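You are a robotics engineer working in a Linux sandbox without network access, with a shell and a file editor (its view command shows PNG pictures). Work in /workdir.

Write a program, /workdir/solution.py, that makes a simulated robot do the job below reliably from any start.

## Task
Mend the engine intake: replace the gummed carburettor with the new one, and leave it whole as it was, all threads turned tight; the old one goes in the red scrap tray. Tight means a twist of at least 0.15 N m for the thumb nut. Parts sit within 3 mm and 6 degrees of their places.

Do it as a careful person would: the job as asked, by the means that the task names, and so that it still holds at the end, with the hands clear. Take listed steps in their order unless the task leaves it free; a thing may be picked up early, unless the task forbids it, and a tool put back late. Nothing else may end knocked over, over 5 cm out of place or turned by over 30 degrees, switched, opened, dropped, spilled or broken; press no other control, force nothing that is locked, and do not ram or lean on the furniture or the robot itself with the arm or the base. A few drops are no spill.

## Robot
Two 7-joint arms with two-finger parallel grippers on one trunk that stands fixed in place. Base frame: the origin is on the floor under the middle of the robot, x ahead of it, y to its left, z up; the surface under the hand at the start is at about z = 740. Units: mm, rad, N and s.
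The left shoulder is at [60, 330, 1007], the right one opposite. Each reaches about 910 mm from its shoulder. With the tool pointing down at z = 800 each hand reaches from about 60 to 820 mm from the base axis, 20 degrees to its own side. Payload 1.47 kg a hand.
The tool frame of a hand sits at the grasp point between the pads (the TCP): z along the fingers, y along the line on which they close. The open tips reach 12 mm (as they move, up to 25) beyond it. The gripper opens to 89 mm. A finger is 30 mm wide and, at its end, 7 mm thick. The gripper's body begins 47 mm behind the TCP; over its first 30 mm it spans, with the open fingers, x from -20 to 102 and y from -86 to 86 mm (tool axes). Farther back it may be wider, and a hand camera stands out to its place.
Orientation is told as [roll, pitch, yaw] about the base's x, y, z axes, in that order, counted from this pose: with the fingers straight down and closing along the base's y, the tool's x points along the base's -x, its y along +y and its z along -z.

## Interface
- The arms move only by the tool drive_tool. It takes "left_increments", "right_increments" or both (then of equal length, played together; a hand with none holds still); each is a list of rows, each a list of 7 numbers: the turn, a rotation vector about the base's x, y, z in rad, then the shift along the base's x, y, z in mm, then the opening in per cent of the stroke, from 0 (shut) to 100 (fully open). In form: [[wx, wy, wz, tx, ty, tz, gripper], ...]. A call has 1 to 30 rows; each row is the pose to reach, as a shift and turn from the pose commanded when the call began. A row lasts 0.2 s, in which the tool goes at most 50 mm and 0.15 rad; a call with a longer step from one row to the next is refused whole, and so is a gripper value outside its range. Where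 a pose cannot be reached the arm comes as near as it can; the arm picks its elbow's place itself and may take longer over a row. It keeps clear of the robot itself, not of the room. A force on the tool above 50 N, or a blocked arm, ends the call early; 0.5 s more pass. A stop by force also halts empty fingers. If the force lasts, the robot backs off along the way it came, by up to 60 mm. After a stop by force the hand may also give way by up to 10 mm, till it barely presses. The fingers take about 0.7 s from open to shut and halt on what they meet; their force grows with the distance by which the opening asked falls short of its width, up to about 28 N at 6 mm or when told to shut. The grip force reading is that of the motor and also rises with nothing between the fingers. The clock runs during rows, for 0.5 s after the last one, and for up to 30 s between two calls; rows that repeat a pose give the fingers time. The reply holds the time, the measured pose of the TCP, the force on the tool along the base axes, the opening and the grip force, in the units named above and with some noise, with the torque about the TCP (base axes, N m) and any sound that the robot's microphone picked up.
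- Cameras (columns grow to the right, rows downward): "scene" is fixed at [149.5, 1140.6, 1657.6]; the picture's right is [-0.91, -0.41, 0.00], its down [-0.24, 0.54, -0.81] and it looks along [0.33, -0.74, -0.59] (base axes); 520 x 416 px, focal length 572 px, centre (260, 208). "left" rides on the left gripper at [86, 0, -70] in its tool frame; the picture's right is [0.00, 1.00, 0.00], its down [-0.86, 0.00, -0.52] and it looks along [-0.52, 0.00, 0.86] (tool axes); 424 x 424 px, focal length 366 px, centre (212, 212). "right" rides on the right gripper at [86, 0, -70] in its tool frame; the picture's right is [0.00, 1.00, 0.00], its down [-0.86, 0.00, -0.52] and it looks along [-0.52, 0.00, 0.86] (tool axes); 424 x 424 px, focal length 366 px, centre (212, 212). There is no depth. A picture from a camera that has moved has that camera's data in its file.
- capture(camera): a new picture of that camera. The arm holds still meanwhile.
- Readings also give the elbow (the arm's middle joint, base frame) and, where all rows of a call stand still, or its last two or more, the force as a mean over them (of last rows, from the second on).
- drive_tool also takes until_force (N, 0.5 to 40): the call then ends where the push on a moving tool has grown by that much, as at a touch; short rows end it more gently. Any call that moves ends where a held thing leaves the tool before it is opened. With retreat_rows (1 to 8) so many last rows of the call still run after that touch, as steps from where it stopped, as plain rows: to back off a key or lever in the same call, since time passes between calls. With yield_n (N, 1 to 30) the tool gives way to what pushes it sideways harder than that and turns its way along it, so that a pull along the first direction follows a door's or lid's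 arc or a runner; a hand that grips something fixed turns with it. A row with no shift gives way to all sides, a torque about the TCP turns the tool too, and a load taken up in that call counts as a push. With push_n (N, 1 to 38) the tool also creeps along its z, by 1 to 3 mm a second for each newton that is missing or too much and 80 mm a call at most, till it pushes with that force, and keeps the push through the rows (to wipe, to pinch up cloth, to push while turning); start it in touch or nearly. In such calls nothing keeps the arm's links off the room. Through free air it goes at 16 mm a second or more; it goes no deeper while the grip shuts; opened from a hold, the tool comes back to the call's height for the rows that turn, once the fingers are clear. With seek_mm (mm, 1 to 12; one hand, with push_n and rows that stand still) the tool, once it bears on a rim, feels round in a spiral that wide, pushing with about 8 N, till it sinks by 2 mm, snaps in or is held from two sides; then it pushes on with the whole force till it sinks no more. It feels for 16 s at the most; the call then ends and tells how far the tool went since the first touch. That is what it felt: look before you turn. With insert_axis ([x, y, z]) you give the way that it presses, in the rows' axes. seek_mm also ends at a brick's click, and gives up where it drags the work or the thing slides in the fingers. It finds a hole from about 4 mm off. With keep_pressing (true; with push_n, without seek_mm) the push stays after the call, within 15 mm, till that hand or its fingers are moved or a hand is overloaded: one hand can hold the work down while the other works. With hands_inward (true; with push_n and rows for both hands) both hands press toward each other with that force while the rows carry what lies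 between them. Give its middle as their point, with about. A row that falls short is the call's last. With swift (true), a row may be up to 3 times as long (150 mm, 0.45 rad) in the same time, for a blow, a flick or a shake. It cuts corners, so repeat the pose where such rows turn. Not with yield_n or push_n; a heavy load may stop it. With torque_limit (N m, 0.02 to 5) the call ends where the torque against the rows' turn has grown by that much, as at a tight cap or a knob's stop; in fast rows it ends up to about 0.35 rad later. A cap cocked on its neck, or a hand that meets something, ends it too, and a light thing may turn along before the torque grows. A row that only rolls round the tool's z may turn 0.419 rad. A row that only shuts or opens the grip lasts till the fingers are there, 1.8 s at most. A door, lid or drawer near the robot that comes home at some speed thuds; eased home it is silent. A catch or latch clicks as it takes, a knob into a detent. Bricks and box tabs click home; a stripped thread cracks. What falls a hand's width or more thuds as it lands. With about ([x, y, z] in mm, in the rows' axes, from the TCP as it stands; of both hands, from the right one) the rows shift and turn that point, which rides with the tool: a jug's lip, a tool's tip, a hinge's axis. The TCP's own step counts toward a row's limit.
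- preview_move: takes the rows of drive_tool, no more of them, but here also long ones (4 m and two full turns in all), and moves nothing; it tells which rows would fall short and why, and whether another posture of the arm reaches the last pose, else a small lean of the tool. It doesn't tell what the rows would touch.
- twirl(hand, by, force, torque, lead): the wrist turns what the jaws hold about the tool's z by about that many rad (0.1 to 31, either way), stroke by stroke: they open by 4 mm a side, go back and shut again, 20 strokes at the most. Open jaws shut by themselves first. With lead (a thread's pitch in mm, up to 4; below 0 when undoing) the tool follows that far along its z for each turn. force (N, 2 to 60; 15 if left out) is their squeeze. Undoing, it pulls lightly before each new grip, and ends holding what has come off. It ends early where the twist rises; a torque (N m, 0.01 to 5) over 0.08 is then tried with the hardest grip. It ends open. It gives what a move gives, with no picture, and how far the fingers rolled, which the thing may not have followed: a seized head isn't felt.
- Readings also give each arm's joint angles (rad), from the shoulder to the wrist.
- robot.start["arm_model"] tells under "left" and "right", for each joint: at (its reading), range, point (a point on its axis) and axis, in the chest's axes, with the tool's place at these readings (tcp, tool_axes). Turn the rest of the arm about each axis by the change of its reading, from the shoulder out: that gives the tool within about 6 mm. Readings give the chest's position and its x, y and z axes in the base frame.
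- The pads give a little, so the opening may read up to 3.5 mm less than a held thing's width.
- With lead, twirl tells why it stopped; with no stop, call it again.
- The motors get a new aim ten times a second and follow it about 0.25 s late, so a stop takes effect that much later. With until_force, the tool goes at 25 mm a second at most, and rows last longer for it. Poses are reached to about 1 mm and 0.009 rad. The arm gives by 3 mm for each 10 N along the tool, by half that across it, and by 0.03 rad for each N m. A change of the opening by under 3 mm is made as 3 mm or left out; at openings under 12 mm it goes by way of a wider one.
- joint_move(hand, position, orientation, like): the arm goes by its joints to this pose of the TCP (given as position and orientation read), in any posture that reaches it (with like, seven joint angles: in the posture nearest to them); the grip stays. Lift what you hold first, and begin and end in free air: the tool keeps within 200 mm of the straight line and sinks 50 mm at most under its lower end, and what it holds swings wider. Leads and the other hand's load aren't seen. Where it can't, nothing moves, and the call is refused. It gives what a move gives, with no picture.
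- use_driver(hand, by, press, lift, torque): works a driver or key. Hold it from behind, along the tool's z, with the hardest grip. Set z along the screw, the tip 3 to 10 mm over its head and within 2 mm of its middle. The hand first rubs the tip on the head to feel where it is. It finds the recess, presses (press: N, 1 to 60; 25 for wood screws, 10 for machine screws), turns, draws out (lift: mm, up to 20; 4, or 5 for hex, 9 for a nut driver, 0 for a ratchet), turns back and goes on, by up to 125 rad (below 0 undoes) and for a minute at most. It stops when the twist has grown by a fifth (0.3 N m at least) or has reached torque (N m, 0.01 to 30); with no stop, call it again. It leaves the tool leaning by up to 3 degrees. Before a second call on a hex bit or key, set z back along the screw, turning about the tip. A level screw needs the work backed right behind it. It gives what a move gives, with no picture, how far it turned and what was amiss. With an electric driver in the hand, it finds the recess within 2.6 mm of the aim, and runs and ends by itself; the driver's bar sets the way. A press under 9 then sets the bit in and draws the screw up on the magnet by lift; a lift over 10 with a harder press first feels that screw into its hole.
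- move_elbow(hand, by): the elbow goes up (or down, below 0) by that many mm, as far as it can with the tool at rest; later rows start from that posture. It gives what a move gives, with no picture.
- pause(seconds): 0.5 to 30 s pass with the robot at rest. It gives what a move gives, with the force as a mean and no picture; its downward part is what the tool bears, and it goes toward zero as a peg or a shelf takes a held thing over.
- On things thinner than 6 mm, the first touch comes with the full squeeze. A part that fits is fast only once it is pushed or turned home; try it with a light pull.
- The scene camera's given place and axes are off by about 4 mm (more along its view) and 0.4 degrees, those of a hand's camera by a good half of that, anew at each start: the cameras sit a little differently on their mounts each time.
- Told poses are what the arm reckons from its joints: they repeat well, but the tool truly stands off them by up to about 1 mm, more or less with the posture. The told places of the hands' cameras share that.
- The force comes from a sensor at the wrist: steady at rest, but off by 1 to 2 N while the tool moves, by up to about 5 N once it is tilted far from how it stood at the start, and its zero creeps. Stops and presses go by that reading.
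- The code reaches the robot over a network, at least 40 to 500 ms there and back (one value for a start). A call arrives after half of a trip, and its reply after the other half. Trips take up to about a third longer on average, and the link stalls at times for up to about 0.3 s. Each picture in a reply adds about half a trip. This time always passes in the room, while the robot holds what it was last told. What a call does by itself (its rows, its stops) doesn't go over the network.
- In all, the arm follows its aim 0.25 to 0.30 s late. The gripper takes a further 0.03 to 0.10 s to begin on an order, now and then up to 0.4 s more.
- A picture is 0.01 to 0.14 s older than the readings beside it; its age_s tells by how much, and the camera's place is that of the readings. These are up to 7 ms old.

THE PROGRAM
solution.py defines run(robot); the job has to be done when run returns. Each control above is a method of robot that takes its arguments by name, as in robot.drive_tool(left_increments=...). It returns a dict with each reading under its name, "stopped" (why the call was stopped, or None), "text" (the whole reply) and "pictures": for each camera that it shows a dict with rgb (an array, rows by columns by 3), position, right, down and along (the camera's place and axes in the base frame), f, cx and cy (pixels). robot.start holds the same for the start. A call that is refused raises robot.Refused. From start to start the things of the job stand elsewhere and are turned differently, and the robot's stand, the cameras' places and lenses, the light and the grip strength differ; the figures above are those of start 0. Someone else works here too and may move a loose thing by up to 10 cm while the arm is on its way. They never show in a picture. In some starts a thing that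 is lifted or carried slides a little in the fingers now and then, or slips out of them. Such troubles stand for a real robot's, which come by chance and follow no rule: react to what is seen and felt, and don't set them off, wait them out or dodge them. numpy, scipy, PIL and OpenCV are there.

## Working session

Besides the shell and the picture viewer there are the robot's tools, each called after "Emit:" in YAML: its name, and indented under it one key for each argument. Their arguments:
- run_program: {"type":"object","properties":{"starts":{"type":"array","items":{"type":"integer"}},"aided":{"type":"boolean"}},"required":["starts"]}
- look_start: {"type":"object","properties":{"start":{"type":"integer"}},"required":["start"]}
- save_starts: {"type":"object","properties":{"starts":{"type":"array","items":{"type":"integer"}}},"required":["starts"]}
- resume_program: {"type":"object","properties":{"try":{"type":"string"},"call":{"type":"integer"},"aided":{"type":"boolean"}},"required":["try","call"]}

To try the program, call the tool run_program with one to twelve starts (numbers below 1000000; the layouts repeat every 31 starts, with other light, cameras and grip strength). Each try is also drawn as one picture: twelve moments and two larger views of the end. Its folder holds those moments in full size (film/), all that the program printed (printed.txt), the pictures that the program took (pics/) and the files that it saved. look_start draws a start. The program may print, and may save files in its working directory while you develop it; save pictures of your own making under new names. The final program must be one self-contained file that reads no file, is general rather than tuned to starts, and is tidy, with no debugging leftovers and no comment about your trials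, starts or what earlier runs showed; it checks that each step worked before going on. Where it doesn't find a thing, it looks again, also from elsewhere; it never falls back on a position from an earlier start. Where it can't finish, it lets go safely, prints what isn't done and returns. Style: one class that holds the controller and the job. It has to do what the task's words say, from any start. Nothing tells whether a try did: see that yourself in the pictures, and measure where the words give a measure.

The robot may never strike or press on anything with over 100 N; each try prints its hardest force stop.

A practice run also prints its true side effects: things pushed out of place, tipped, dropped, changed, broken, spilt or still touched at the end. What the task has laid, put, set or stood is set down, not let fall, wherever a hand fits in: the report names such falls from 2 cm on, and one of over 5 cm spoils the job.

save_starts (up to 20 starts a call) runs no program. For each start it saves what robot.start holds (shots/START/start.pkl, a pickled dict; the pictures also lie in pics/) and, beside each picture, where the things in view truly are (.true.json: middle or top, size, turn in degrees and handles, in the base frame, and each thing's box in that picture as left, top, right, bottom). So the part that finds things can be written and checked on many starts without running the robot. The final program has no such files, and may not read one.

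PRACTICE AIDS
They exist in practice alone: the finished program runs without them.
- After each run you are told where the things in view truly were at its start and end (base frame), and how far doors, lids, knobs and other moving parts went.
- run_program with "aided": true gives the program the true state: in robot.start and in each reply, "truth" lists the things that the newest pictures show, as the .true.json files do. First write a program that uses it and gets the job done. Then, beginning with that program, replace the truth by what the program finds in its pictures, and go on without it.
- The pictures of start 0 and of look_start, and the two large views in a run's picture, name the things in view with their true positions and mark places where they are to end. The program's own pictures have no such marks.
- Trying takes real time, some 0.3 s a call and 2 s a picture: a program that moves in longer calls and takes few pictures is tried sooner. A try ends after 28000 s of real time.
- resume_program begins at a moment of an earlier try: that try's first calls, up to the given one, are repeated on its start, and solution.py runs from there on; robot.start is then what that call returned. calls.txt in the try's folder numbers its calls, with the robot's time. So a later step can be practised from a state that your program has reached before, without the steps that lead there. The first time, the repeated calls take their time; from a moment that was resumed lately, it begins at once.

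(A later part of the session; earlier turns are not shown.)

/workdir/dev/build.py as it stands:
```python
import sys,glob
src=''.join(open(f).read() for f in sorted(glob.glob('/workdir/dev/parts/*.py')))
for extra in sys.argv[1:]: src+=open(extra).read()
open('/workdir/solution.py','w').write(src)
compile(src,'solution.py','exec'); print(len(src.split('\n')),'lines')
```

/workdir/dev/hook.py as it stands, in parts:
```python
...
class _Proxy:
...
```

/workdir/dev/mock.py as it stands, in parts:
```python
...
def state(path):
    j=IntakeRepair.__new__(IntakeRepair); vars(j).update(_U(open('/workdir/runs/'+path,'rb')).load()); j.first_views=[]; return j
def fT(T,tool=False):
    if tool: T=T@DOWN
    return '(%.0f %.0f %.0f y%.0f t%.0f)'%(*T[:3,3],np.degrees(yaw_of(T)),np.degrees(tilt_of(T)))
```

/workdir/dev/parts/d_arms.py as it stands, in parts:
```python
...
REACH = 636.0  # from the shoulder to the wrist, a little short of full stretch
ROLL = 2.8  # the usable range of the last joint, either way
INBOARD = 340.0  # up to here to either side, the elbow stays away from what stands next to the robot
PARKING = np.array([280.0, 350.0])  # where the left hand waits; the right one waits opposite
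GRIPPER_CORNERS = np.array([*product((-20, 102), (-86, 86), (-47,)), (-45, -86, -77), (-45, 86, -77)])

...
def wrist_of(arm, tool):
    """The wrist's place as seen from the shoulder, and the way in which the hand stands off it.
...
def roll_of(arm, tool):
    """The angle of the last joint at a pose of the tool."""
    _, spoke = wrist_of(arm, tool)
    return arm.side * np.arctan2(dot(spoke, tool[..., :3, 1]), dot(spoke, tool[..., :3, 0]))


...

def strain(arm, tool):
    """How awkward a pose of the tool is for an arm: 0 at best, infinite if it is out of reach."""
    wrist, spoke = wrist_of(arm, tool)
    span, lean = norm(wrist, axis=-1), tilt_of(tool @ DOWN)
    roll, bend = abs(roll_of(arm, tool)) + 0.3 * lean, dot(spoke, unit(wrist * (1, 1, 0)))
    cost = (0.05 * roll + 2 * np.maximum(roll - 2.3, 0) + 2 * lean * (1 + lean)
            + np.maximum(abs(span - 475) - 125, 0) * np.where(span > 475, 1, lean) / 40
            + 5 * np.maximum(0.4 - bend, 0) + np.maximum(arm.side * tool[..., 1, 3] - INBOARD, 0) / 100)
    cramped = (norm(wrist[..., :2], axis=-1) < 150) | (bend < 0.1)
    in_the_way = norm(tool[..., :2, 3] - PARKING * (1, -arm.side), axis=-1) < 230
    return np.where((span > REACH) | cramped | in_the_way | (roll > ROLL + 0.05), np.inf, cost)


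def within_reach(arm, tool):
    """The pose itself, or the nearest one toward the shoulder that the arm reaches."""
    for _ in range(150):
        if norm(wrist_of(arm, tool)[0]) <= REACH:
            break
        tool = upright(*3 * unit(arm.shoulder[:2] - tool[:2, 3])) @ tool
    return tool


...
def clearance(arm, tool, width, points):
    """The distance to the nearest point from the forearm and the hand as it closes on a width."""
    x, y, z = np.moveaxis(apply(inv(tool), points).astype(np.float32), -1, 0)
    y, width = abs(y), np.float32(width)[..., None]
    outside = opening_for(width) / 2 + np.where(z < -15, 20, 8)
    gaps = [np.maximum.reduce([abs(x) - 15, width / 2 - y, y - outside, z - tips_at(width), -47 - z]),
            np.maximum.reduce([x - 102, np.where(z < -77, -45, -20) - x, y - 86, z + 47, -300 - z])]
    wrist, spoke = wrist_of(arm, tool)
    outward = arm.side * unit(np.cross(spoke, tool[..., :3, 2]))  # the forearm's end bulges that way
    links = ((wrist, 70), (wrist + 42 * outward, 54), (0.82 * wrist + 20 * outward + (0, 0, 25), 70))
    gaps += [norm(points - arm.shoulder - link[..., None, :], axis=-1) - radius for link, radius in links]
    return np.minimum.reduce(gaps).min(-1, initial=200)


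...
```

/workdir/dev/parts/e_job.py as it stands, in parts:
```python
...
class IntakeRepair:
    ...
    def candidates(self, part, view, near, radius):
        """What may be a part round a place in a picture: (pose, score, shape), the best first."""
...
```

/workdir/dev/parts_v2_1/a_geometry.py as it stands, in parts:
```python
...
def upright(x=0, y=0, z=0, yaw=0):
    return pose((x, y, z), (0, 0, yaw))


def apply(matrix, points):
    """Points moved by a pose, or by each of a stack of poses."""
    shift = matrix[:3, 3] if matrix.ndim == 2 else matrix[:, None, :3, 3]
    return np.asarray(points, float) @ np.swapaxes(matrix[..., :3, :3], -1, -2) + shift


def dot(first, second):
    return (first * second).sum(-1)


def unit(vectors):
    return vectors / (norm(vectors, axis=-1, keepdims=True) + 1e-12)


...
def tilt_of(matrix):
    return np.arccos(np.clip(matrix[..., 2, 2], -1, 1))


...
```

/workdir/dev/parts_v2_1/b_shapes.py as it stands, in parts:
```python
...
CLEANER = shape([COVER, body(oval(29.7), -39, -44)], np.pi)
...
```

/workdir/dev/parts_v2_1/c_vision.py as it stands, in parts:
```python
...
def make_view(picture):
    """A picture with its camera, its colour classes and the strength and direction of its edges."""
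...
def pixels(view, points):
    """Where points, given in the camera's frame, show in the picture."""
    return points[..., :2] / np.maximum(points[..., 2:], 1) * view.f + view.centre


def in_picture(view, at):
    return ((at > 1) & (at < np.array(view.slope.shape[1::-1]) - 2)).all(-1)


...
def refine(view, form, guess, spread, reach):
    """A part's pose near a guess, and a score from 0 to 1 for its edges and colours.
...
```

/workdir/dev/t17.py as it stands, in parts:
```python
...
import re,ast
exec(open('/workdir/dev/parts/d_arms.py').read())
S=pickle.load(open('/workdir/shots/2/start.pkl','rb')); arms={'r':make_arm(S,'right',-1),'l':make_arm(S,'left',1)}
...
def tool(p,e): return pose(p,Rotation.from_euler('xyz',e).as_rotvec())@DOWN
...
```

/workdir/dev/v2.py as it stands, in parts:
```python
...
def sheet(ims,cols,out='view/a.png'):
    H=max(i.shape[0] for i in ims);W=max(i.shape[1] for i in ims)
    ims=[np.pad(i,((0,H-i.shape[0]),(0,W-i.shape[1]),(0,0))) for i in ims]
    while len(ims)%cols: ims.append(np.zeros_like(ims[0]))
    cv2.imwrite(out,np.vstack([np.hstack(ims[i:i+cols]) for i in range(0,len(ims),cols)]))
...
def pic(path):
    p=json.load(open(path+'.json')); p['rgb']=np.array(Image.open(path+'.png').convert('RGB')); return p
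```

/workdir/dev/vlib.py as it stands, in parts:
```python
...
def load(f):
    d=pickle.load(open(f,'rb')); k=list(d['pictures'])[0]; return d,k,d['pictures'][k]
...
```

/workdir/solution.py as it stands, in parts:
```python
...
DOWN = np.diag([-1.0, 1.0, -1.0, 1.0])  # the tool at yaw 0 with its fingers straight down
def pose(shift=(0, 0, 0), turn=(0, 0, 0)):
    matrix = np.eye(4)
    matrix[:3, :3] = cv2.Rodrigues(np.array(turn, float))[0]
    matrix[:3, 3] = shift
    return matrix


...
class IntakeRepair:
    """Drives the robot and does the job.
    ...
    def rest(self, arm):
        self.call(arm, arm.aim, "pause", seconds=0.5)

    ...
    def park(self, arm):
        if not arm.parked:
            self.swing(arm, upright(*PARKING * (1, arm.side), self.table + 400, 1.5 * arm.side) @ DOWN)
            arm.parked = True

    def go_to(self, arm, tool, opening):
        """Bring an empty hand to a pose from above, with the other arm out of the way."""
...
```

```bash
cd /workdir; cat > dev/t19.py <<'E'
from v2 import *
E=upright(571.1,80.9,910.1,np.radians(89.8))
for f in sorted(glob.glob('runs/025_start20/pics/*.png')):
    n=int(f.split('/')[-1][:3])
    if n<465 or 'scene' in f: continue
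    v=make_view(pic(f[:-4])); at=pixels(v,apply(inv(v.pose),E[:3,3]))
    if not((at>60)&(at<330)).all(): continue
    T,s=refine(v,CLEANER,E,(0.2,0.2,0.2,10,10,10),8)
    print(n,'%.0f %.0f %.0f t%.0f %.2f'%(*T[:3,3],np.degrees(tilt_of(T)),s),end=' | ')
E
python3 dev/t19.py; grep -n capture runs/025_start20/calls.txt | sed -n '30,36p'; grep "#44[0-4] " runs/025_start20/log.txt | grep capture
```

```text
476 571 82 911 t0 0.83 | 496 568 79 911 t1 0.86 | 500 573 79 911 t1 0.79 | 505 568 79 911 t1 0.86 | 509 571 82 911 t1 0.83 | 514 573 79 911 t0 0.82 | 519 568 79 911 t1 0.87 | 523 573 79 911 t0 0.79 | 528 568 79 911 t1 0.87 | 533 568 80 911 t1 0.52 | 538 568 79 911 t1 0.87 | 542 573 78 911 t1 0.78 | 547 568 79 911 t1 0.87 | 551 571 79 913 t7 0.57 | 558 568 79 911 t1 0.88 | 562 571 81 912 t1 0.85 | 566 573 79 911 t0 0.81 | 571 568 79 911 t1 0.87 | 576 573 79 911 t0 0.79 | 581 568 79 911 t1 0.87 | 585 573 79 911 t0 0.79 | 590 568 79 911 t1 0.86 | 594 568 80 911 t0 0.71 | 599 568 79 911 t1 0.86 | 604 569 81 912 t1 0.51 | 609 568 79 911 t1 0.87 | 613 568 80 911 t0 0.55 | 619 568 79 911 t1 0.87 | 623 573 78 911 t1 0.80 | 628 568 79 911 t1 0.87 | 633 571 79 913 t7 0.55 | 638 568 79 911 t1 0.88 | 642 571 82 911 t1 0.85 | 646 573 79 911 t0 0.79 | 651 568 79 911 t1 0.87 | 655 571 82 911 t1 0.84 | 659 572 76 910 t0 0.83 | 664 571 82 911 t1 0.78 | 683 573 79 911 t1 0.79 | 707 568 79 911 t1 0.88 | 712 573 78 911 t1 0.79 | 717 568 79 911 t1 0.88 | 721 571 81 912 t1 0.85 | 725 572 76 910 t0 0.82 | 803 568 80 911 t1 0.76 | 809 568 79 911 t1 0.87 | 813 573 78 911 t2 0.79 | 819 568 79 911 t1 0.87 | 835 569 80 899 t9 0.42 | 839 568 73 920 t10 0.41 | 843 563 79 918 t16 0.93 | 869 574 80 908 t13 0.39 | 287:287 460.1 s capture
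292:292 470.2 s capture
304:304 488.0 s capture
309:309 498.4 s capture
314:314 504.2 s capture
319:319 513.7 s capture
324:324 520.6 s capture
 765.5 #444    capture left 51
```

```bash
cd /workdir; grep -n "#7[5-6][0-9] " runs/025_start20/log.txt | grep -v "cand\|> sight" | cut -c1-190 | sed -n 1,48p; python3 - <<'E'
import cv2,numpy as np
ims=[cv2.imread('runs/025_start20/pics/%s.png'%n) for n in ('496_left','659_left','664_left','823_left','828_left','835_left')]
cv2.imwrite('view/a.png',np.vstack([np.hstack(ims[:3]),np.hstack(ims[3:])]))
E
```

```text
1518:1465.6 #750     capture left 117
1521:1465.6 #750     < sight False (617.9 89.2 922.5 y179.9 t90.0) 
1522:1465.6 #750     > search first thumb nut
1523:1465.6 #750      > look_for first thumb nut (571.1 80.9 928.1 y89.8 t0.0) 60 2
1524:1467.0 #751       . drive l 2  [618.8, 89.5, 1039.6] [0.0, -0.002, -0.002] F [0.0, 0.5, 0.0] T 0.0 w 44.8 q 0.014 -2.733 
1525:1471.8 #752       . joint l 0  [598.7, 92.5, 1041.6] [0.002, 0.0, -2.747] F [0.1, 0.3, -0.4] T 0.0 w 44.8 q -0.026 0.803 
1526:1473.0 #753       . drive l 1  [598.7, 92.6, 1041.5] [0.002, 0.0, -2.747] F [0.3, 0.2, -0.3] T 0.0 w 88.9 q -0.026 0.803 
1527:1474.0 #754       . pause l 0  [598.7, 92.6, 1041.5] [0.002, 0.0, -2.747] F [0.3, 0.4, -0.4] T 0.0 w 88.9 q -0.026 0.803 
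1528:1474.0 #755       capture left 118
1531:1474.0 #755       < sight True (630.1 129.5 758.5 y4.1 t90.0) 
1532:1474.0 #755      < look_for True
1533:1474.0 #755     < search True
1534:1474.0 #755     > plan first thumb nut [(571.0 53.9 934.1 y89.8 t0.0)]
1535:1474.0 #755     < plan [left,grip(-14.4 -0.0 5.1 y180.0 t70.0) w25 e0.5,(670.0 250.0 758.1 y-90.0 t0.0)] 8.1s
1536:1484.4 #756     . joint l 0  [587.4, 145.9, 1039.9] [-0.002, -0.349, -3.07] F [-0.1, 1.3, 0.5] T 0.06 w 88.9 q 0.031 0.386 
1537:1486.7 #757     . drive l 9  [635.2, 129.5, 824.0] [-0.004, -0.353, -3.07] F [0.2, 1.0, -0.2] T 0.06 w 44.4 q 0.028 0.344 
1538:1487.8 #758     . pause l 0  [634.9, 130.0, 824.1] [-0.004, -0.351, -3.07] F [0.1, 0.9, 0.0] T 0.05 w 44.4 q 0.028 0.344 
1539:1487.8 #759     capture left 119
1542:1487.8 #759     < sight True (634.2 109.5 758.3 y-179.7 t40.1) 
1543:1487.8 #759     > plan first thumb nut [(571.0 53.9 934.1 y89.8 t0.0)]
1544:1487.8 #759     < plan [left,grip(-13.4 0.0 4.7 y0.0 t50.0) w25 e0.0,(380.0 120.0 758.3 y180.0 t40.1)] 8.8s
1545:1499.5 #760     . drive l 7  [587.1, 146.9, 1040.0] [-0.002, -0.349, -3.07] F [-0.1, 1.1, 0.3] T 0.05 w 44.4 q 0.038 0.387 
1546:1500.4 #761     . joint l 0  [621.6, 117.5, 1038.6] [-0.003, -0.178, -3.134] F [0.2, 0.9, -1.2] T 0.03 w 44.4 q 0.035 0.36 
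1547:1502.8 #762     . drive l 9  [641.9, 109.1, 818.0] [-0.002, -0.174, -3.134] F [0.3, 0.6, 0.3] T 0.01 w 44.4 q 0.033 0.337 
1548:1503.8 #763     . pause l 0  [641.7, 109.1, 817.8] [-0.002, -0.174, -3.134] F [0.2, 0.6, -0.4] T 0.01 w 44.4 q 0.033 0.337 
1549:1503.8 #764     capture left 120
1552:1503.8 #764     < sight True (635.2 98.0 768.7 y-179.8 t44.4) 
1553:1503.8 #764     > plan first thumb nut [(571.0 53.9 934.1 y89.8 t0.0)]
1554:1503.8 #764      > survey
1555:1503.8 #764      !! plan no hand can take the first thumb nut where it has to go
1556:1503.8 #764     !! take no hand can take the first thumb nut where it has to go
1557:1503.8 #764    !! fetch no hand can take the first thumb nut where it has to go
1558:1503.8 #764   !! start_nut no hand can take the first thumb nut where it has to go
1559:1503.8 #764  !! screw_on no hand can take the first thumb nut where it has to go
1560:1503.8 #764 > recover
1561:1503.8 #764  > let_go left
1562:1505.3 #765   . drive l 1  [641.7, 109.1, 817.7] [-0.002, -0.174, -3.134] F [0.3, 0.9, -0.2] T 0.03 w 44.4 q 0.033 0.337 
1563:1506.4 #766   . drive l 3  [641.7, 109.9, 887.6] [-0.002, -0.174, -3.134] F [-0.2, 0.7, -0.1] T 0.02 w 44.4 q 0.035 0.344 
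1564:1506.4 #766  > search first thumb nut
1565:1506.4 #766   > look_for first thumb nut (571.1 80.9 928.1 y89.8 t0.0) 60 2
1566:1508.2 #767    . drive l 5  [622.0, 117.2, 1040.1] [-0.002, -0.173, -3.134] F [0.2, 1.1, -0.1] T 0.02 w 44.4 q 0.04 0.361 
1567:1509.5 #768    . joint l 0  [597.7, 92.2, 1040.8] [-0.003, 0.0, -2.744] F [-0.2, 0.1, -0.4] T 0.0 w 44.4 q -0.023 0.81 
1568:1510.7 #769    . drive l 1  [598.7, 92.7, 1040.7] [-0.003, 0.0, -2.744] F [-0.1, 0.8, -0.5] T 0.0 w 88.9 q -0.023 0.808 
```

View /workdir/view/a.png

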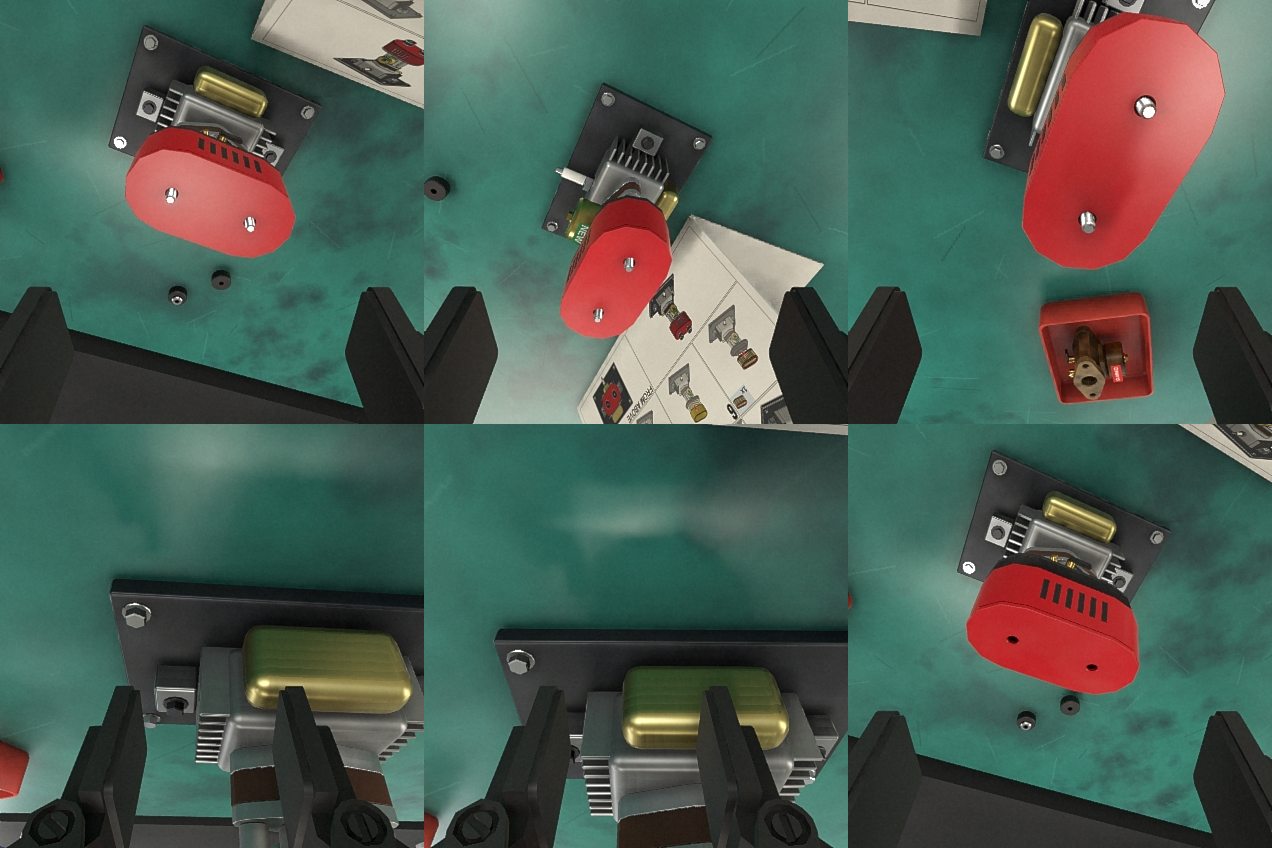

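```bash
cd /workdir; cat > dev/x14.py <<'E'

def run(robot):
    j=IntakeRepair(_Proxy(robot)); arm=j.arms[0]; eye=j.first_views[0].pose[:3,3]
    j.park(j.arms[1])
    P=np.array([680,300,1080.]); az=np.arctan2(*(P-eye)[1::-1])
    for yaw in (az+np.pi/2,az-np.pi/2,az):
        j.go_to(arm,upright(*P,yaw)@DOWN,45); j.rest(arm); j.robot.capture(camera='scene'); np.save('tool%d.npy'%_state['cap'],arm.tool)
E
cp solution.py dev/last_good.py; python3 dev/build.py dev/hook.py dev/x14.py
```

```text
1600 lines
```

Emit:
run_program:
  starts: [3]
  aided: true

```text
start 3: the program ran to its end; ended at 22 s after 13 calls; force stops 0; side effects: none; picture: runs/026_start3/film.png
truly, at the start (base frame, mm): heat insulator middle [680.0, 270.0, 809.0], turned 90.0 degrees; new carburettor middle [872.0, 111.0, 765.0], turned 167.0 degrees; filter base middle [680.0, 270.0, 874.0], turned 90.0 degrees; air cleaner cover middle [680.0, 270.0, 891.0], turned 90.0 degrees; thumb nut middle [680.0, 243.0, 919.0], turned 90.0 degrees; thumb nut middle [680.0, 297.0, 919.0], turned 90.0 degrees; gummed carburettor middle [689.0, 270.0, 841.0], turned 90.0 degrees; red scrap tray top [607.0, -106.0, 744.0], turned 99.0 degrees; scrap tray middle [607.0, -106.0, 757.0], turned 99.0 degrees; leaflet middle [424.0, 550.0, 873.0], turned 92.0 degrees
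truly, at the end (base frame, mm): heat insulator middle [680.0, 270.0, 809.0], turned 90.0 degrees; new carburettor middle [872.0, 111.0, 765.0], turned 167.0 degrees; filter base middle [680.0, 270.0, 874.0], turned 90.0 degrees; air cleaner cover middle [680.0, 270.0, 891.0], turned 90.0 degrees; thumb nut middle [680.0, 243.0, 919.0], turned 90.0 degrees; thumb nut middle [680.0, 297.0, 919.0], turned 90.0 degrees; gummed carburettor middle [689.0, 270.0, 841.0], turned 90.0 degrees; red scrap tray top [607.0, -106.0, 744.0], turned 99.0 degrees; leaflet middle [424.0, 550.0, 873.0], turned 92.0 degrees
```

```bash
cd /workdir; cp dev/last_good.py solution.py; cat > dev/t20.py <<'E'
from v2 import *
ims=[]
for i,f in enumerate(sorted(glob.glob('runs/026_start3/pics/*scene.png'))[1:]):
    p=pic(f[:-4]); v=make_view(p); T=np.load('runs/026_start3/tool%d.npy'%(i+1)); sc=4
    im=cv2.resize(p['rgb'][:,:,::-1],None,fx=sc,fy=sc,interpolation=cv2.INTER_CUBIC)
    px=lambda q:tuple(((pixels(v,apply(inv(v.pose)@T,q))+0.5)*sc).astype(int).tolist())
    ax=(lambda a,z:(a,0,z)) if i<2 else (lambda a,z:(0,a,z))
    for a in (-80,-60,-40,-20,0,40,80): cv2.line(im,px(ax(a,0)),px(ax(a,-200)),(0,255,255),1); cv2.putText(im,str(a),px(ax(a,15)),0,0.4,(0,255,255),1)
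    for z in (0,-50,-100,-150,-200): cv2.line(im,px(ax(-80,z)),px(ax(80,z)),(0,255,255),1)
    c=px((0,0,-90)); ims.append(im[max(c[1]-300,0):c[1]+300,c[0]-260:c[0]+260])
sheet(ims,3)
E
python3 dev/t20.py
```

```text
(no output)
```

View /workdir/view/a.png

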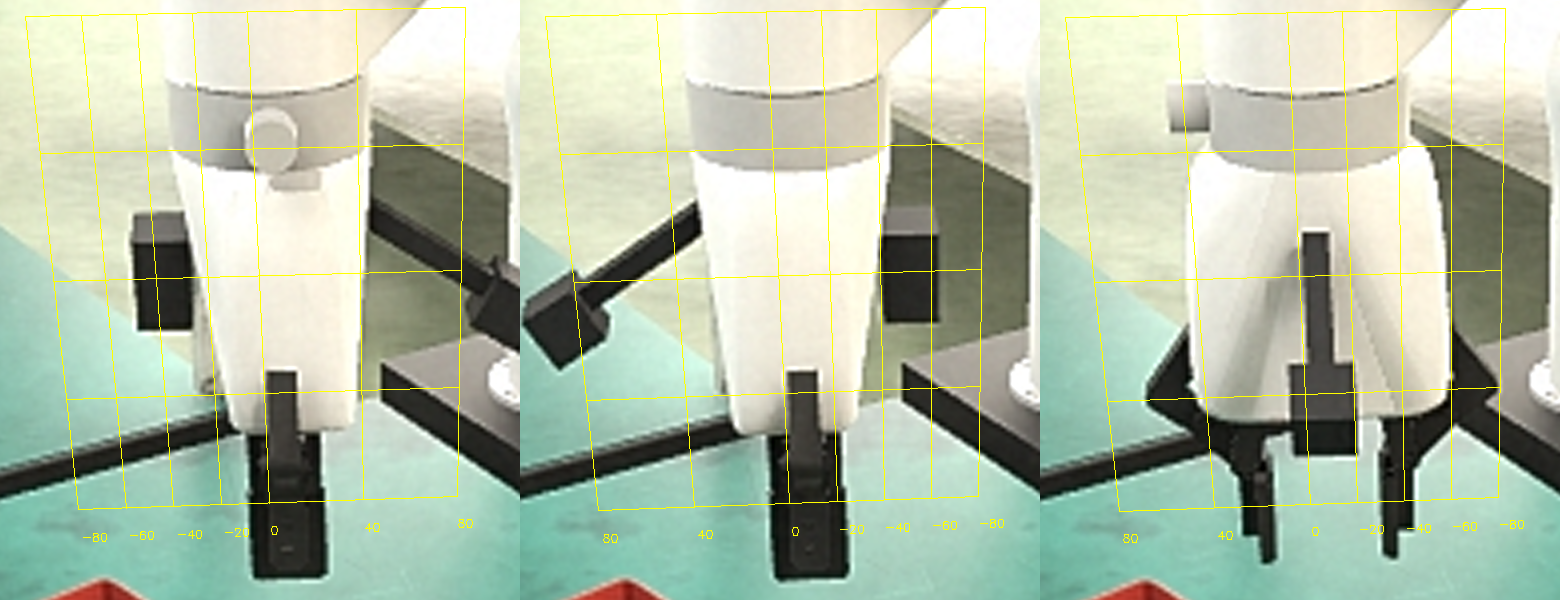

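```bash
cd /workdir; cp -r dev/parts dev/parts_v2_2; python3 - <<'E'
p='/workdir/dev/parts/d_arms.py'; s=open(p).read()
s=s.replace("GRIPPER_CORNERS = np.array([*product((-20, 102), (-86, 86), (-47,)), (-45, -86, -77), (-45, 86, -77)])",
"GRIPPER_CORNERS = np.array([*product((-20, 102), (-86, 86), (-47,)), (-57, -20, -80), (-57, 20, -80)])")
s=s.replace("np.where(z < -77, -45, -20)","np.where(z < -77, -60, -20)")
a=s.index('def strain'); b=s.index('def within_reach')
s=s[:a]+'''def strain(arm, tool):
    """How awkward a pose of the tool is for an arm: 0 at best, infinite if it is out of the question.

    Fingers that lean across the arm's plane make the elbow swing out.
    """
    wrist, spoke = wrist_of(arm, tool)
    span, lean, ahead = norm(wrist, axis=-1), tilt_of(tool @ DOWN), unit(wrist * (1, 1, 0))
    roll, bend = abs(roll_of(arm, tool)) + 0.3 * lean, dot(spoke, ahead)
    across = abs(np.cross(ahead, tool[..., :3, 2])[..., 2])
    cost = (0.05 * roll + 2 * np.maximum(roll - 2.3, 0) + 2 * lean * (1 + lean) + 12 * across ** 2
            + np.maximum(abs(span - 475) - 125, 0) * np.where(span > 475, 1, lean) / 40
            + 5 * np.maximum(0.4 - bend, 0) + np.maximum(arm.side * tool[..., 1, 3] - INBOARD, 0) / 100)
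    cramped = (norm(wrist[..., :2], axis=-1) < 150) | (bend < 0.1) | (across > 0.4)
    in_the_way = norm(tool[..., :2, 3] - PARKING * (1, -arm.side), axis=-1) < 230
    return np.where((span > REACH) | cramped | in_the_way | (roll > ROLL + 0.05), np.inf, cost)


'''+s[b:]
open(p,'w').write(s)
E
cat > dev/t21.py <<'E'
from mock import *
from v2 import pic,sheet
# nut search on the pictures of 025_start20 after the slip
j=state('025_start20/state_437.pkl'); nut=j.nuts[0]; true=np.array([337,32])
print(j.nuts[1].pose[:2,3])
for f in sorted(glob.glob('/workdir/runs/025_start20/pics/*.png')):
    n=int(f.split('/')[-1][:3])
    if n<496 or n>800: continue
    v=make_view(pic(f[:-4])); eye,along=v.pose[:3,3],v.pose[:3,2]
    at=pixels(v,apply(inv(v.pose),np.r_[true,749]))
    if not in_picture(v,at) or (eye[2]<1090 and n>500): continue
    d=(j.table-eye[2])/along[2]; t0=time.time()
    c=j.candidates(nut,v,pose(eye+along*d),min(0.8*d,750))
    print(f[-13:-4],at,'dist %.0f'%norm(eye-np.r_[true,749]),[('*' if norm(T[:2,3]-true)<15 else '')+fT(T)+'%.2f'%s for T,s,_ in c[:4]],'%.1fs'%(time.time()-t0),flush=True)
E
cd dev; timeout 500 python3 t21.py | cut -c1-220 | head -30
```

```text
[388.28 -10.18]
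/496_left [176.65 294.81] dist 506 ['*(335 31 740 y14 t180)0.82', '*(340 32 758 y-6 t0)0.70', '*(345 31 758 y-11 t40)0.65', '(670 -39 752 y179 t90)0.59'] 14.3s
/505_left [175.87 294.94] dist 506 ['(684 -39 753 y-3 t90)0.64', '(685 -49 752 y14 t90)0.56', '(565 167 753 y90 t90)0.54', '(439 -221 753 y154 t90)0.52'] 13.1s
/519_left [177.5 295.2] dist 506 ['(683 -39 753 y-3 t90)0.65', '*(345 31 758 y-17 t40)0.64', '(682 -51 753 y-6 t90)0.58', '(440 -217 753 y153 t90)0.51'] 14.0s
/528_left [176.93 295.19] dist 506 ['*(340 32 758 y13 t0)0.71', '(670 -39 753 y179 t90)0.64', '*(346 32 758 y-7 t40)0.62', '(682 -48 753 y-6 t90)0.56'] 13.2s
/538_left [175.56 295.41] dist 506 ['(683 -37 753 y-3 t90)0.70', '*(345 31 758 y-17 t40)0.66', '(684 -50 752 y7 t90)0.64', '(441 -220 753 y153 t90)0.57'] 14.0s
/547_left [176.68 295.5 ] dist 506 ['*(343 27 758 y-64 t40)0.67', '*(340 32 758 y7 t0)0.66', '(684 -50 753 y12 t90)0.57', '(440 -219 753 y153 t90)0.51'] 14.1s
/558_left [177.17 295.67] dist 506 ['*(341 32 758 y-1 t0)0.71', '*(342 36 758 y68 t40)0.65', '(684 -39 753 y-3 t90)0.63', '*(344 29 758 y-45 t40)0.63'] 12.4s
/571_left [176.02 296.  ] dist 506 ['(684 -50 753 y6 t90)0.72', '(684 -39 753 y-3 t90)0.65', '(561 19 752 y163 t90)0.61', '*(347 33 759 y9 t40)0.54'] 11.9s
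/581_left [177.26 294.68] dist 506 ['*(335 31 740 y-135 t180)0.81', '*(340 32 758 y-1 t0)0.71', '(684 -39 753 y-2 t90)0.64', '(682 -48 753 y-7 t90)0.56'] 13.0s
/590_left [175.83 295.59] dist 506 ['(684 -50 753 y5 t90)0.67', '*(339 32 758 y-9 t0)0.63', '(683 -39 753 y-3 t90)0.56', '(442 -220 753 y154 t90)0.51'] 11.6s
/599_left [177.32 295.63] dist 506 ['*(340 32 758 y-0 t0)0.72', '(683 -39 753 y-3 t90)0.62', '*(343 28 758 y-57 t40)0.57', '(561 19 752 y163 t90)0.56'] 12.5s
/609_left [176.69 295.42] dist 506 ['(684 -39 753 y-1 t90)0.61', '*(344 35 758 y39 t40)0.57', '(440 -219 753 y154 t90)0.52', '(440 -218 753 y153 t90)0.51'] 11.8s
/619_left [176.09 295.11] dist 506 ['*(335 31 740 y48 t180)0.83', '(670 -43 753 y178 t90)0.70', '*(340 32 758 y-2 t0)0.67', '*(346 31 758 y-12 t40)0.65'] 11.8s
/628_left [176.9  295.38] dist 506 ['(684 -50 752 y8 t90)0.66', '(683 -39 753 y-3 t90)0.66', '*(343 27 758 y-67 t40)0.64', '(561 20 752 y159 t90)0.63'] 12.5s
/638_left [176.68 295.3 ] dist 506 ['*(335 30 740 y-90 t180)0.77', '(683 -39 753 y-3 t90)0.62', '(685 -50 752 y13 t90)0.61', '(381 -299 753 y-38 t90)0.57'] 12.8s
/651_left [175.87 295.37] dist 506 ['(684 -50 752 y8 t90)0.69', '*(345 31 758 y-20 t40)0.65', '*(345 30 758 y-27 t40)0.65', '(441 -219 753 y153 t90)0.56'] 13.8s
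667_scene [141.97 376.01] dist 1018 ['(567 761 758 y87 t40)0.71', '(743 761 758 y85 t40)0.68', '(600 760 758 y82 t40)0.68', '(611 760 758 y84 t40)0.67'] 2.0s
/671_left [300.56 164.73] dist 407 ['*(338 33 740 y90 t180)0.81', '(641 270 753 y-24 t90)0.47', '(623 276 753 y155 t90)0.43', '(636 270 752 y-26 t90)0.40'] 12.0s
700_right [101.96 105.87] dist 389 ['*(336 32 740 y14 t180)0.89', '*(337 33 759 y1 t0)0.78', '*(338 34 758 y37 t40)0.62', '(613 -261 753 y-156 t90)0.56'] 8.9s
/707_left [177.74 295.01] dist 506 ['(684 -38 753 y-2 t90)0.61', '(562 20 753 y158 t90)0.57', '(268 220 753 y82 t90)0.56', '(451 -228 753 y-40 t90)0.55'] 13.6s
/717_left [176.69 295.85] dist 505 ['*(341 32 758 y-2 t0)0.65', '*(343 28 758 y-62 t40)0.60', '(268 201 753 y-100 t90)0.59', '(670 -44 753 y177 t90)0.58'] 13.7s
```

```bash
cd /workdir && ls dev dev/parts runs | head -120 && wc -l dev/parts/*.py && cat dev/parts/a_geometry.py dev/parts/b_shapes.py
```

```text
dev:
brief.sh
build.py
core.py
grid.py
hook.py
last_good.py
lib.py
mock.py
mont.py
parts
parts_v1
parts_v2_0
parts_v2_1
parts_v2_2
summ.py
t1.py
t10.py
t11.py
t12.py
t13.py
t14.py
t15.py
t16.py
t17.py
t18.py
t19.py
t2.py
t20.py
t21.py
t3.py
t4.py
t5.py
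t6.py
t7.py
t8.py
t9.py
v2.py
vlib.py
watchdog.sh
x1.py
x10.py
x11.py
x12.py
x13.py
x14.py
x2.py
x3.py
x4.py
x5.py
x6.py
x7.py
x8.py
x9.py
xlib.py

dev/parts:
a_geometry.py
b_shapes.py
c_vision.py
d_arms.py
e_job.py

runs:
002_start1
004_start0
005_start0
006_start0
007_start0
008_start0
009_start0
010_start0
011_start0
012_start0
013_start10
013_start18
013_start22
013_start29
013_start3
013_start6
014_start0
014_start1
014_start2
014_start4
015_start0
015_start1
015_start2
015_start4
016_start12
016_start14
016_start17
016_start18
016_start19
016_start32
016_start36
016_start39
016_start40
016_start5
016_start8
016_start9
017_start1
017_start2
017_start8
017_start9
018_start0
019_start0
020_start0
021_start0
021_start2
021_start3
021_start4
022_start1
022_start2
022_start3
022_start8
023_start3
024_start11
024_start13
024_start34
024_start7
   95 dev/parts/a_geometry.py
  153 dev/parts/b_shapes.py
  214 dev/parts/c_vision.py
  212 dev/parts/d_arms.py
  834 dev/parts/e_job.py
 1508 total
"""Replace the gummed carburettor of an engine intake with the new one.

Lengths are in mm and angles in rad; a pose is a 4 x 4 matrix. The frame of a part lies in the
middle of its top face, with x along the line of the studs, y to the back and z up. The pieces
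of the air cleaner all share the frame of its cover.
"""
from contextlib import suppress
from itertools import chain, islice, product
from types import SimpleNamespace

import cv2
import numpy as np
from numpy.linalg import inv, norm
from scipy.ndimage import maximum_filter1d
from scipy.spatial import ConvexHull
from scipy.spatial.transform import Rotation

# ------------------------------------------------------------------------------------ geometry

DOWN = np.diag([-1.0, 1.0, -1.0, 1.0])  # the tool at yaw 0 with its fingers straight down


def pose(shift=(0, 0, 0), turn=(0, 0, 0)):
    matrix = np.eye(4)
    matrix[:3, :3] = cv2.Rodrigues(np.array(turn, float))[0]
    matrix[:3, 3] = shift
    return matrix


def upright(x=0, y=0, z=0, yaw=0):
    return pose((x, y, z), (0, 0, yaw))


def apply(matrix, points):
    """Points moved by a pose, or by each of a stack of poses."""
    shift = matrix[:3, 3] if matrix.ndim == 2 else matrix[:, None, :3, 3]
    return np.asarray(points, float) @ np.swapaxes(matrix[..., :3, :3], -1, -2) + shift


def dot(first, second):
    return (first * second).sum(-1)


def unit(vectors):
    return vectors / (norm(vectors, axis=-1, keepdims=True) + 1e-12)


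def turn_of(matrix):
    return Rotation.from_matrix(matrix[:3, :3]).as_rotvec()


def way_between(start, goal):
    """The turn and the shift, in the base frame, that lead from one pose to another."""
    return np.r_[turn_of(goal @ inv(start)), goal[:3, 3] - start[:3, 3]]


def moved(start, way):
    goal = pose(turn=way[:3]) @ start
    goal[:3, 3] = start[:3, 3] + way[3:]
    return goal


def steps_between(start, goal, length, angle):
    """Evenly spaced poses that lead from one pose to another in steps of at most that size."""
    way = way_between(start, goal)
    count = int(max(norm(way[:3]) / angle, norm(way[3:]) / length)) + 1
    return [moved(start, way * row / count) for row in range(1, count + 1)]


def yaw_of(matrix):
    return np.arctan2(matrix[1, 0] - matrix[0, 1], matrix[0, 0] + matrix[1, 1])


def tilt_of(matrix):
    return np.arccos(np.clip(matrix[..., 2, 2], -1, 1))


def wrap(angle):
    return (angle + np.pi) % (2 * np.pi) - np.pi


def raised(matrix, by):
    return upright(z=by) @ matrix


def apart(first, second):
    """The level distance between two poses."""
    return norm(first[:2, 3] - second[:2, 3])


def agree(first, second, distance, angle):
    way = way_between(first, second)
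    return norm(way[3:]) < distance and norm(way[:3]) < angle


# -------------------------------------------------------------------------------------- shapes

RED, TEAL, GREY, DARK, BROWN, GREEN, YELLOW = range(7)
STUDS = (-27.0, 27.0)
SIGHT_STEP = np.pi / 12  # between the directions from which a shape's visible points are listed


def circle(radius, x=0.0, y=0.0, corners=24):
    angles = np.arange(corners) * 2 * np.pi / corners
    return np.c_[x + radius * np.cos(angles), y + radius * np.sin(angles)]


def hull(*outlines):
    return cv2.convexHull(np.vstack(outlines).astype(np.float32))[:, 0].astype(float)


def oval(radius):
    return hull(*(circle(radius, x, corners=12) for x in STUDS))


def oblong(xs, ys):
    return hull(list(product(xs, ys)))


def rim(outline, z, count):
    """Points along a sharp, level edge. Each has a place, a direction and no normal."""
    closed = np.vstack([outline, outline[:1]])
    sides = np.diff(closed, axis=0)
    length = np.r_[0, np.cumsum(norm(sides, axis=1))]
    along = (np.arange(count) + 0.5) * length[-1] / count
    side = np.searchsorted(length, along) - 1
    points = np.zeros((count, 3, 3))
    points[:, 1, :2] = unit(sides[side])
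    points[:, 0, :2] = closed[side] + points[:, 1, :2] * (along - length[side])[:, None]
    points[:, 0, 2] = z
    return points


def flank(outline, heights):
    """Points on a round wall with their normals; they make an edge where the sight grazes them."""
    normals = unit(outline - outline.mean(0))
    return np.array([((*point, z), (0, 0, 1), (*normal, 0))
                     for point, normal in zip(outline, normals) for z in heights])


def body(outline, top, bottom, edges=(), colours=(), frame=np.eye(4)):
    """A convex prism with its edge points and its coloured spots, given as (colour, xs, ys, zs)."""
    edges = np.concatenate([np.zeros((0, 3, 3)), *edges]) @ frame[:3, :3].T
    edges[:, 0] += frame[:3, 3]
    spots = [(*apply(frame, place), colour) for colour, *axes in colours for place in product(*axes)]
    corners = apply(frame, [(*point, z) for point in outline for z in (top, bottom)])
    return SimpleNamespace(corners=corners, edges=edges, spots=np.reshape(spots, (-1, 4)))


def shown(form, eye):
    """Which of a shape's edge points, and then of its spots, are seen from a point in its frame."""
    points = np.vstack([form.edges[:, 0], form.spots[:, :3]])
    rays = unit(eye - points)
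    seen = np.ones(len(points), bool)
    sideways = norm(np.cross(rays[:len(form.edges)], form.edges[:, 1]), axis=1)
    facing = dot(rays[:len(form.edges)], form.edges[:, 2]) / (sideways + 1e-9)
    seen[:len(form.edges)] = (sideways > 0.3) & (facing > -0.05) & (facing < 0.22)
    for planes in form.solids:
        rate = rays[seen] @ planes[:, :3].T + 1e-9
        distance = -(points[seen] @ planes[:, :3].T + planes[:, 3]) / rate
        enter = np.where(rate < 0, distance, 0).max(1)
        seen[seen] = np.where(rate > 0, distance, np.inf).min(1) - enter < 2
    return seen


def shape(bodies, period, turns=(np.eye(4),)):
    """What a part looks like, with its period of symmetry and the turns in which it can rest."""
    corners = np.vstack([each.corners for each in bodies])
    form = SimpleNamespace(
        edges=np.concatenate([each.edges for each in bodies]),
        spots=np.vstack([each.spots for each in bodies]),
        solids=[np.unique(ConvexHull(each.corners).equations.round(4), axis=0) for each in bodies],
        corners=corners, box=np.array([corners.min(0), corners.max(0)]), period=period,
        rests=[raised(turn, -apply(turn, corners)[:, 2].min()) for turn in turns])
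    form.shown = np.array([[shown(form, apply(upright(yaw=around) @ pose(turn=(0, down, 0)), (0, 0, 300)))
                            for around in np.arange(24) * SIGHT_STEP]
                           for down in np.arange(13) * SIGHT_STEP])
    return form


def thumb_nut(frame=np.eye(4)):
    head, hub = circle(12.4), circle(6.7)
    return [body(head, -1.2, -13.3, frame=frame,
                 edges=[rim(head, -1.2, 20), rim(head, -13.3, 20), flank(head, (-3, -6, -9, -12))],
                 colours=[(DARK, (-12.3, 12.3), (0,), (-4, -10)), (DARK, (0,), (-12.3, 12.3), (-4, -10)),
                          (DARK, (-7, 7), (-7, 7), (-13.3,))]),
            body(circle(11.5), 0, -1.2, frame=frame,
                 edges=[rim(circle(11.5), 0, 28), rim(circle(3.1), 0, 20)],
                 colours=[(DARK, (-6, 6), (-6, 6), (0,))]),
            body(hub, -13.3, -18, frame=frame,
                 edges=[rim(hub, -18, 20), rim(hub, -13.8, 16), rim(circle(3.1), -18, 12)])]


def patch(xs, ys, z, colour, frame):
    """A small, flat and coloured rectangle."""
    spots = [np.linspace(*span, count)[1:-1] for span, count in ((xs, 6), (ys, 4))]
    return body(oblong(xs, ys), z, z - 0.5, [rim(oblong(xs, ys), z, 28)], [(colour, *spots, (z,))], frame)


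def carburettor(metal, brass, label, label_end):
    flange = hull(circle(18), *(circle(9, x, corners=12) for x in STUDS))
    flanges = [body(flange, 0, -6.5, frame=frame,
                    edges=[rim(flange, 0, 72), rim(flange, -6.5, 48), rim(circle(8.9), -0.8, 28),
                           *(rim(circle(3.4, x), -0.8, 14) for x in STUDS)],
                    colours=[(metal, (-17, 17), (-5, 5), (0,)), (metal, (0,), (-13.5, 13.5), (0,)),
                             (metal, (-17, 17), (-13, 13), (-3.2,))])
               for frame in (np.eye(4), pose((0, 0, -50), (np.pi, 0, 0)))]
    tubes = [body(circle(6.5, x), -6.5, -43.5, [flank(circle(6.5, x), np.linspace(-10, -40, 6))])
             for x in STUDS]
    front, back = (pose((0, 0, -25), (side * np.pi / 2, 0, 0)) for side in (1, -1))
    bowl = body(circle(19.3), 40.5, 22, [flank(circle(19.3), (24, 28, 32, 36, 40))],
                [(brass, (-6, -2, 2, 6), (-18.8,), (28, 35))], front)
    face = body(circle(16.5), 42.7, 40.5, [rim(circle(16.5), 42.5, 32)], frame=front)
    return shape([*flanges, *tubes, bowl, face, body(circle(14), -6.5, -43.5),
                  patch((-12.5, 12.5), (6.5, 14.5), 43, label, front),
                  patch((-label_end, label_end), (-37.3, -26.3), -5, label, np.eye(4)),
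                  patch((-3, 15.5), (2.5, 10.5), 25, DARK, back)], 2 * np.pi,
                 [np.eye(4), DOWN, *(pose(turn=(np.pi / 2, 0, 0)) @ upright(yaw=turn)
                                     for turn in (0, -1.19, 1.19, -2.63, 2.63))])


def ring(outer, inner, top, colour):
    """A piece of the air cleaner that stands on the filter base and has an oval wall."""
    middle = (outer + inner) / 2
    return body(oval(outer), top, -39,
                [rim(oval(outer), top, 72), rim(oval(inner), top, 56), rim(oval(outer), -39, 48)],
                [(colour, (-20, 0, 20), (-middle, middle), (top,)),
                 (colour, (-27 - middle, 27 + middle), (0,), (top,))])


COVER = body(oval(29.7), 0, -39, [rim(oval(29.7), 0, 112), rim(oval(29.7), -39.2, 64),
                                  *(rim(circle(3.5, x), -0.3, 16) for x in STUDS)],
             [(RED, (-40, -15, 15, 40), (-19, 19), (0,))])
FOAM, ELEMENT, COLLAR = ring(26.5, 21.5, -6, YELLOW), ring(21, 14, -3, BROWN), ring(13.5, 11, -27, DARK)
PLATE = body(oval(29.7), -39, -44, [rim(oval(29.7), z, 72) for z in (-39, -44)],
             [(DARK, (-20, 0, 20), (-24, -17.5, 17.5, 24), (-39,)), (DARK, (-51, 51), (0,), (-39,))])
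TRAY_OUTLINE = hull(*(circle(10, x, y) for x in (-65, 65) for y in (-50, 50)))

NUT = shape(thumb_nut(), 0, [pose(turn=(0, turn, 0)) for turn in (0, 0.7, np.pi / 2, np.pi)])
CLEANER = shape([COVER, body(oval(29.7), -39, -44)], np.pi)
STACKS = [shape([PLATE, *rings], np.pi) for rings in ([COLLAR], [ELEMENT], [ELEMENT, FOAM])]
INTAKE = shape([COVER, *thumb_nut(upright(STUDS[0], 0, 18)), *thumb_nut(upright(STUDS[1], 0, 18))], np.pi)
OLD_CARBURETTOR = carburettor(BROWN, BROWN, RED, 15.8)
NEW_CARBURETTOR = carburettor(GREY, YELLOW, GREEN, 11.5)
TRAY = shape([body(TRAY_OUTLINE, 0, -35, [rim(TRAY_OUTLINE, 0, 96), rim(TRAY_OUTLINE, -35, 48)],
                   [(RED, (-60, -30, 30, 60), (-45, 0, 45), (0,))])], np.pi)
```

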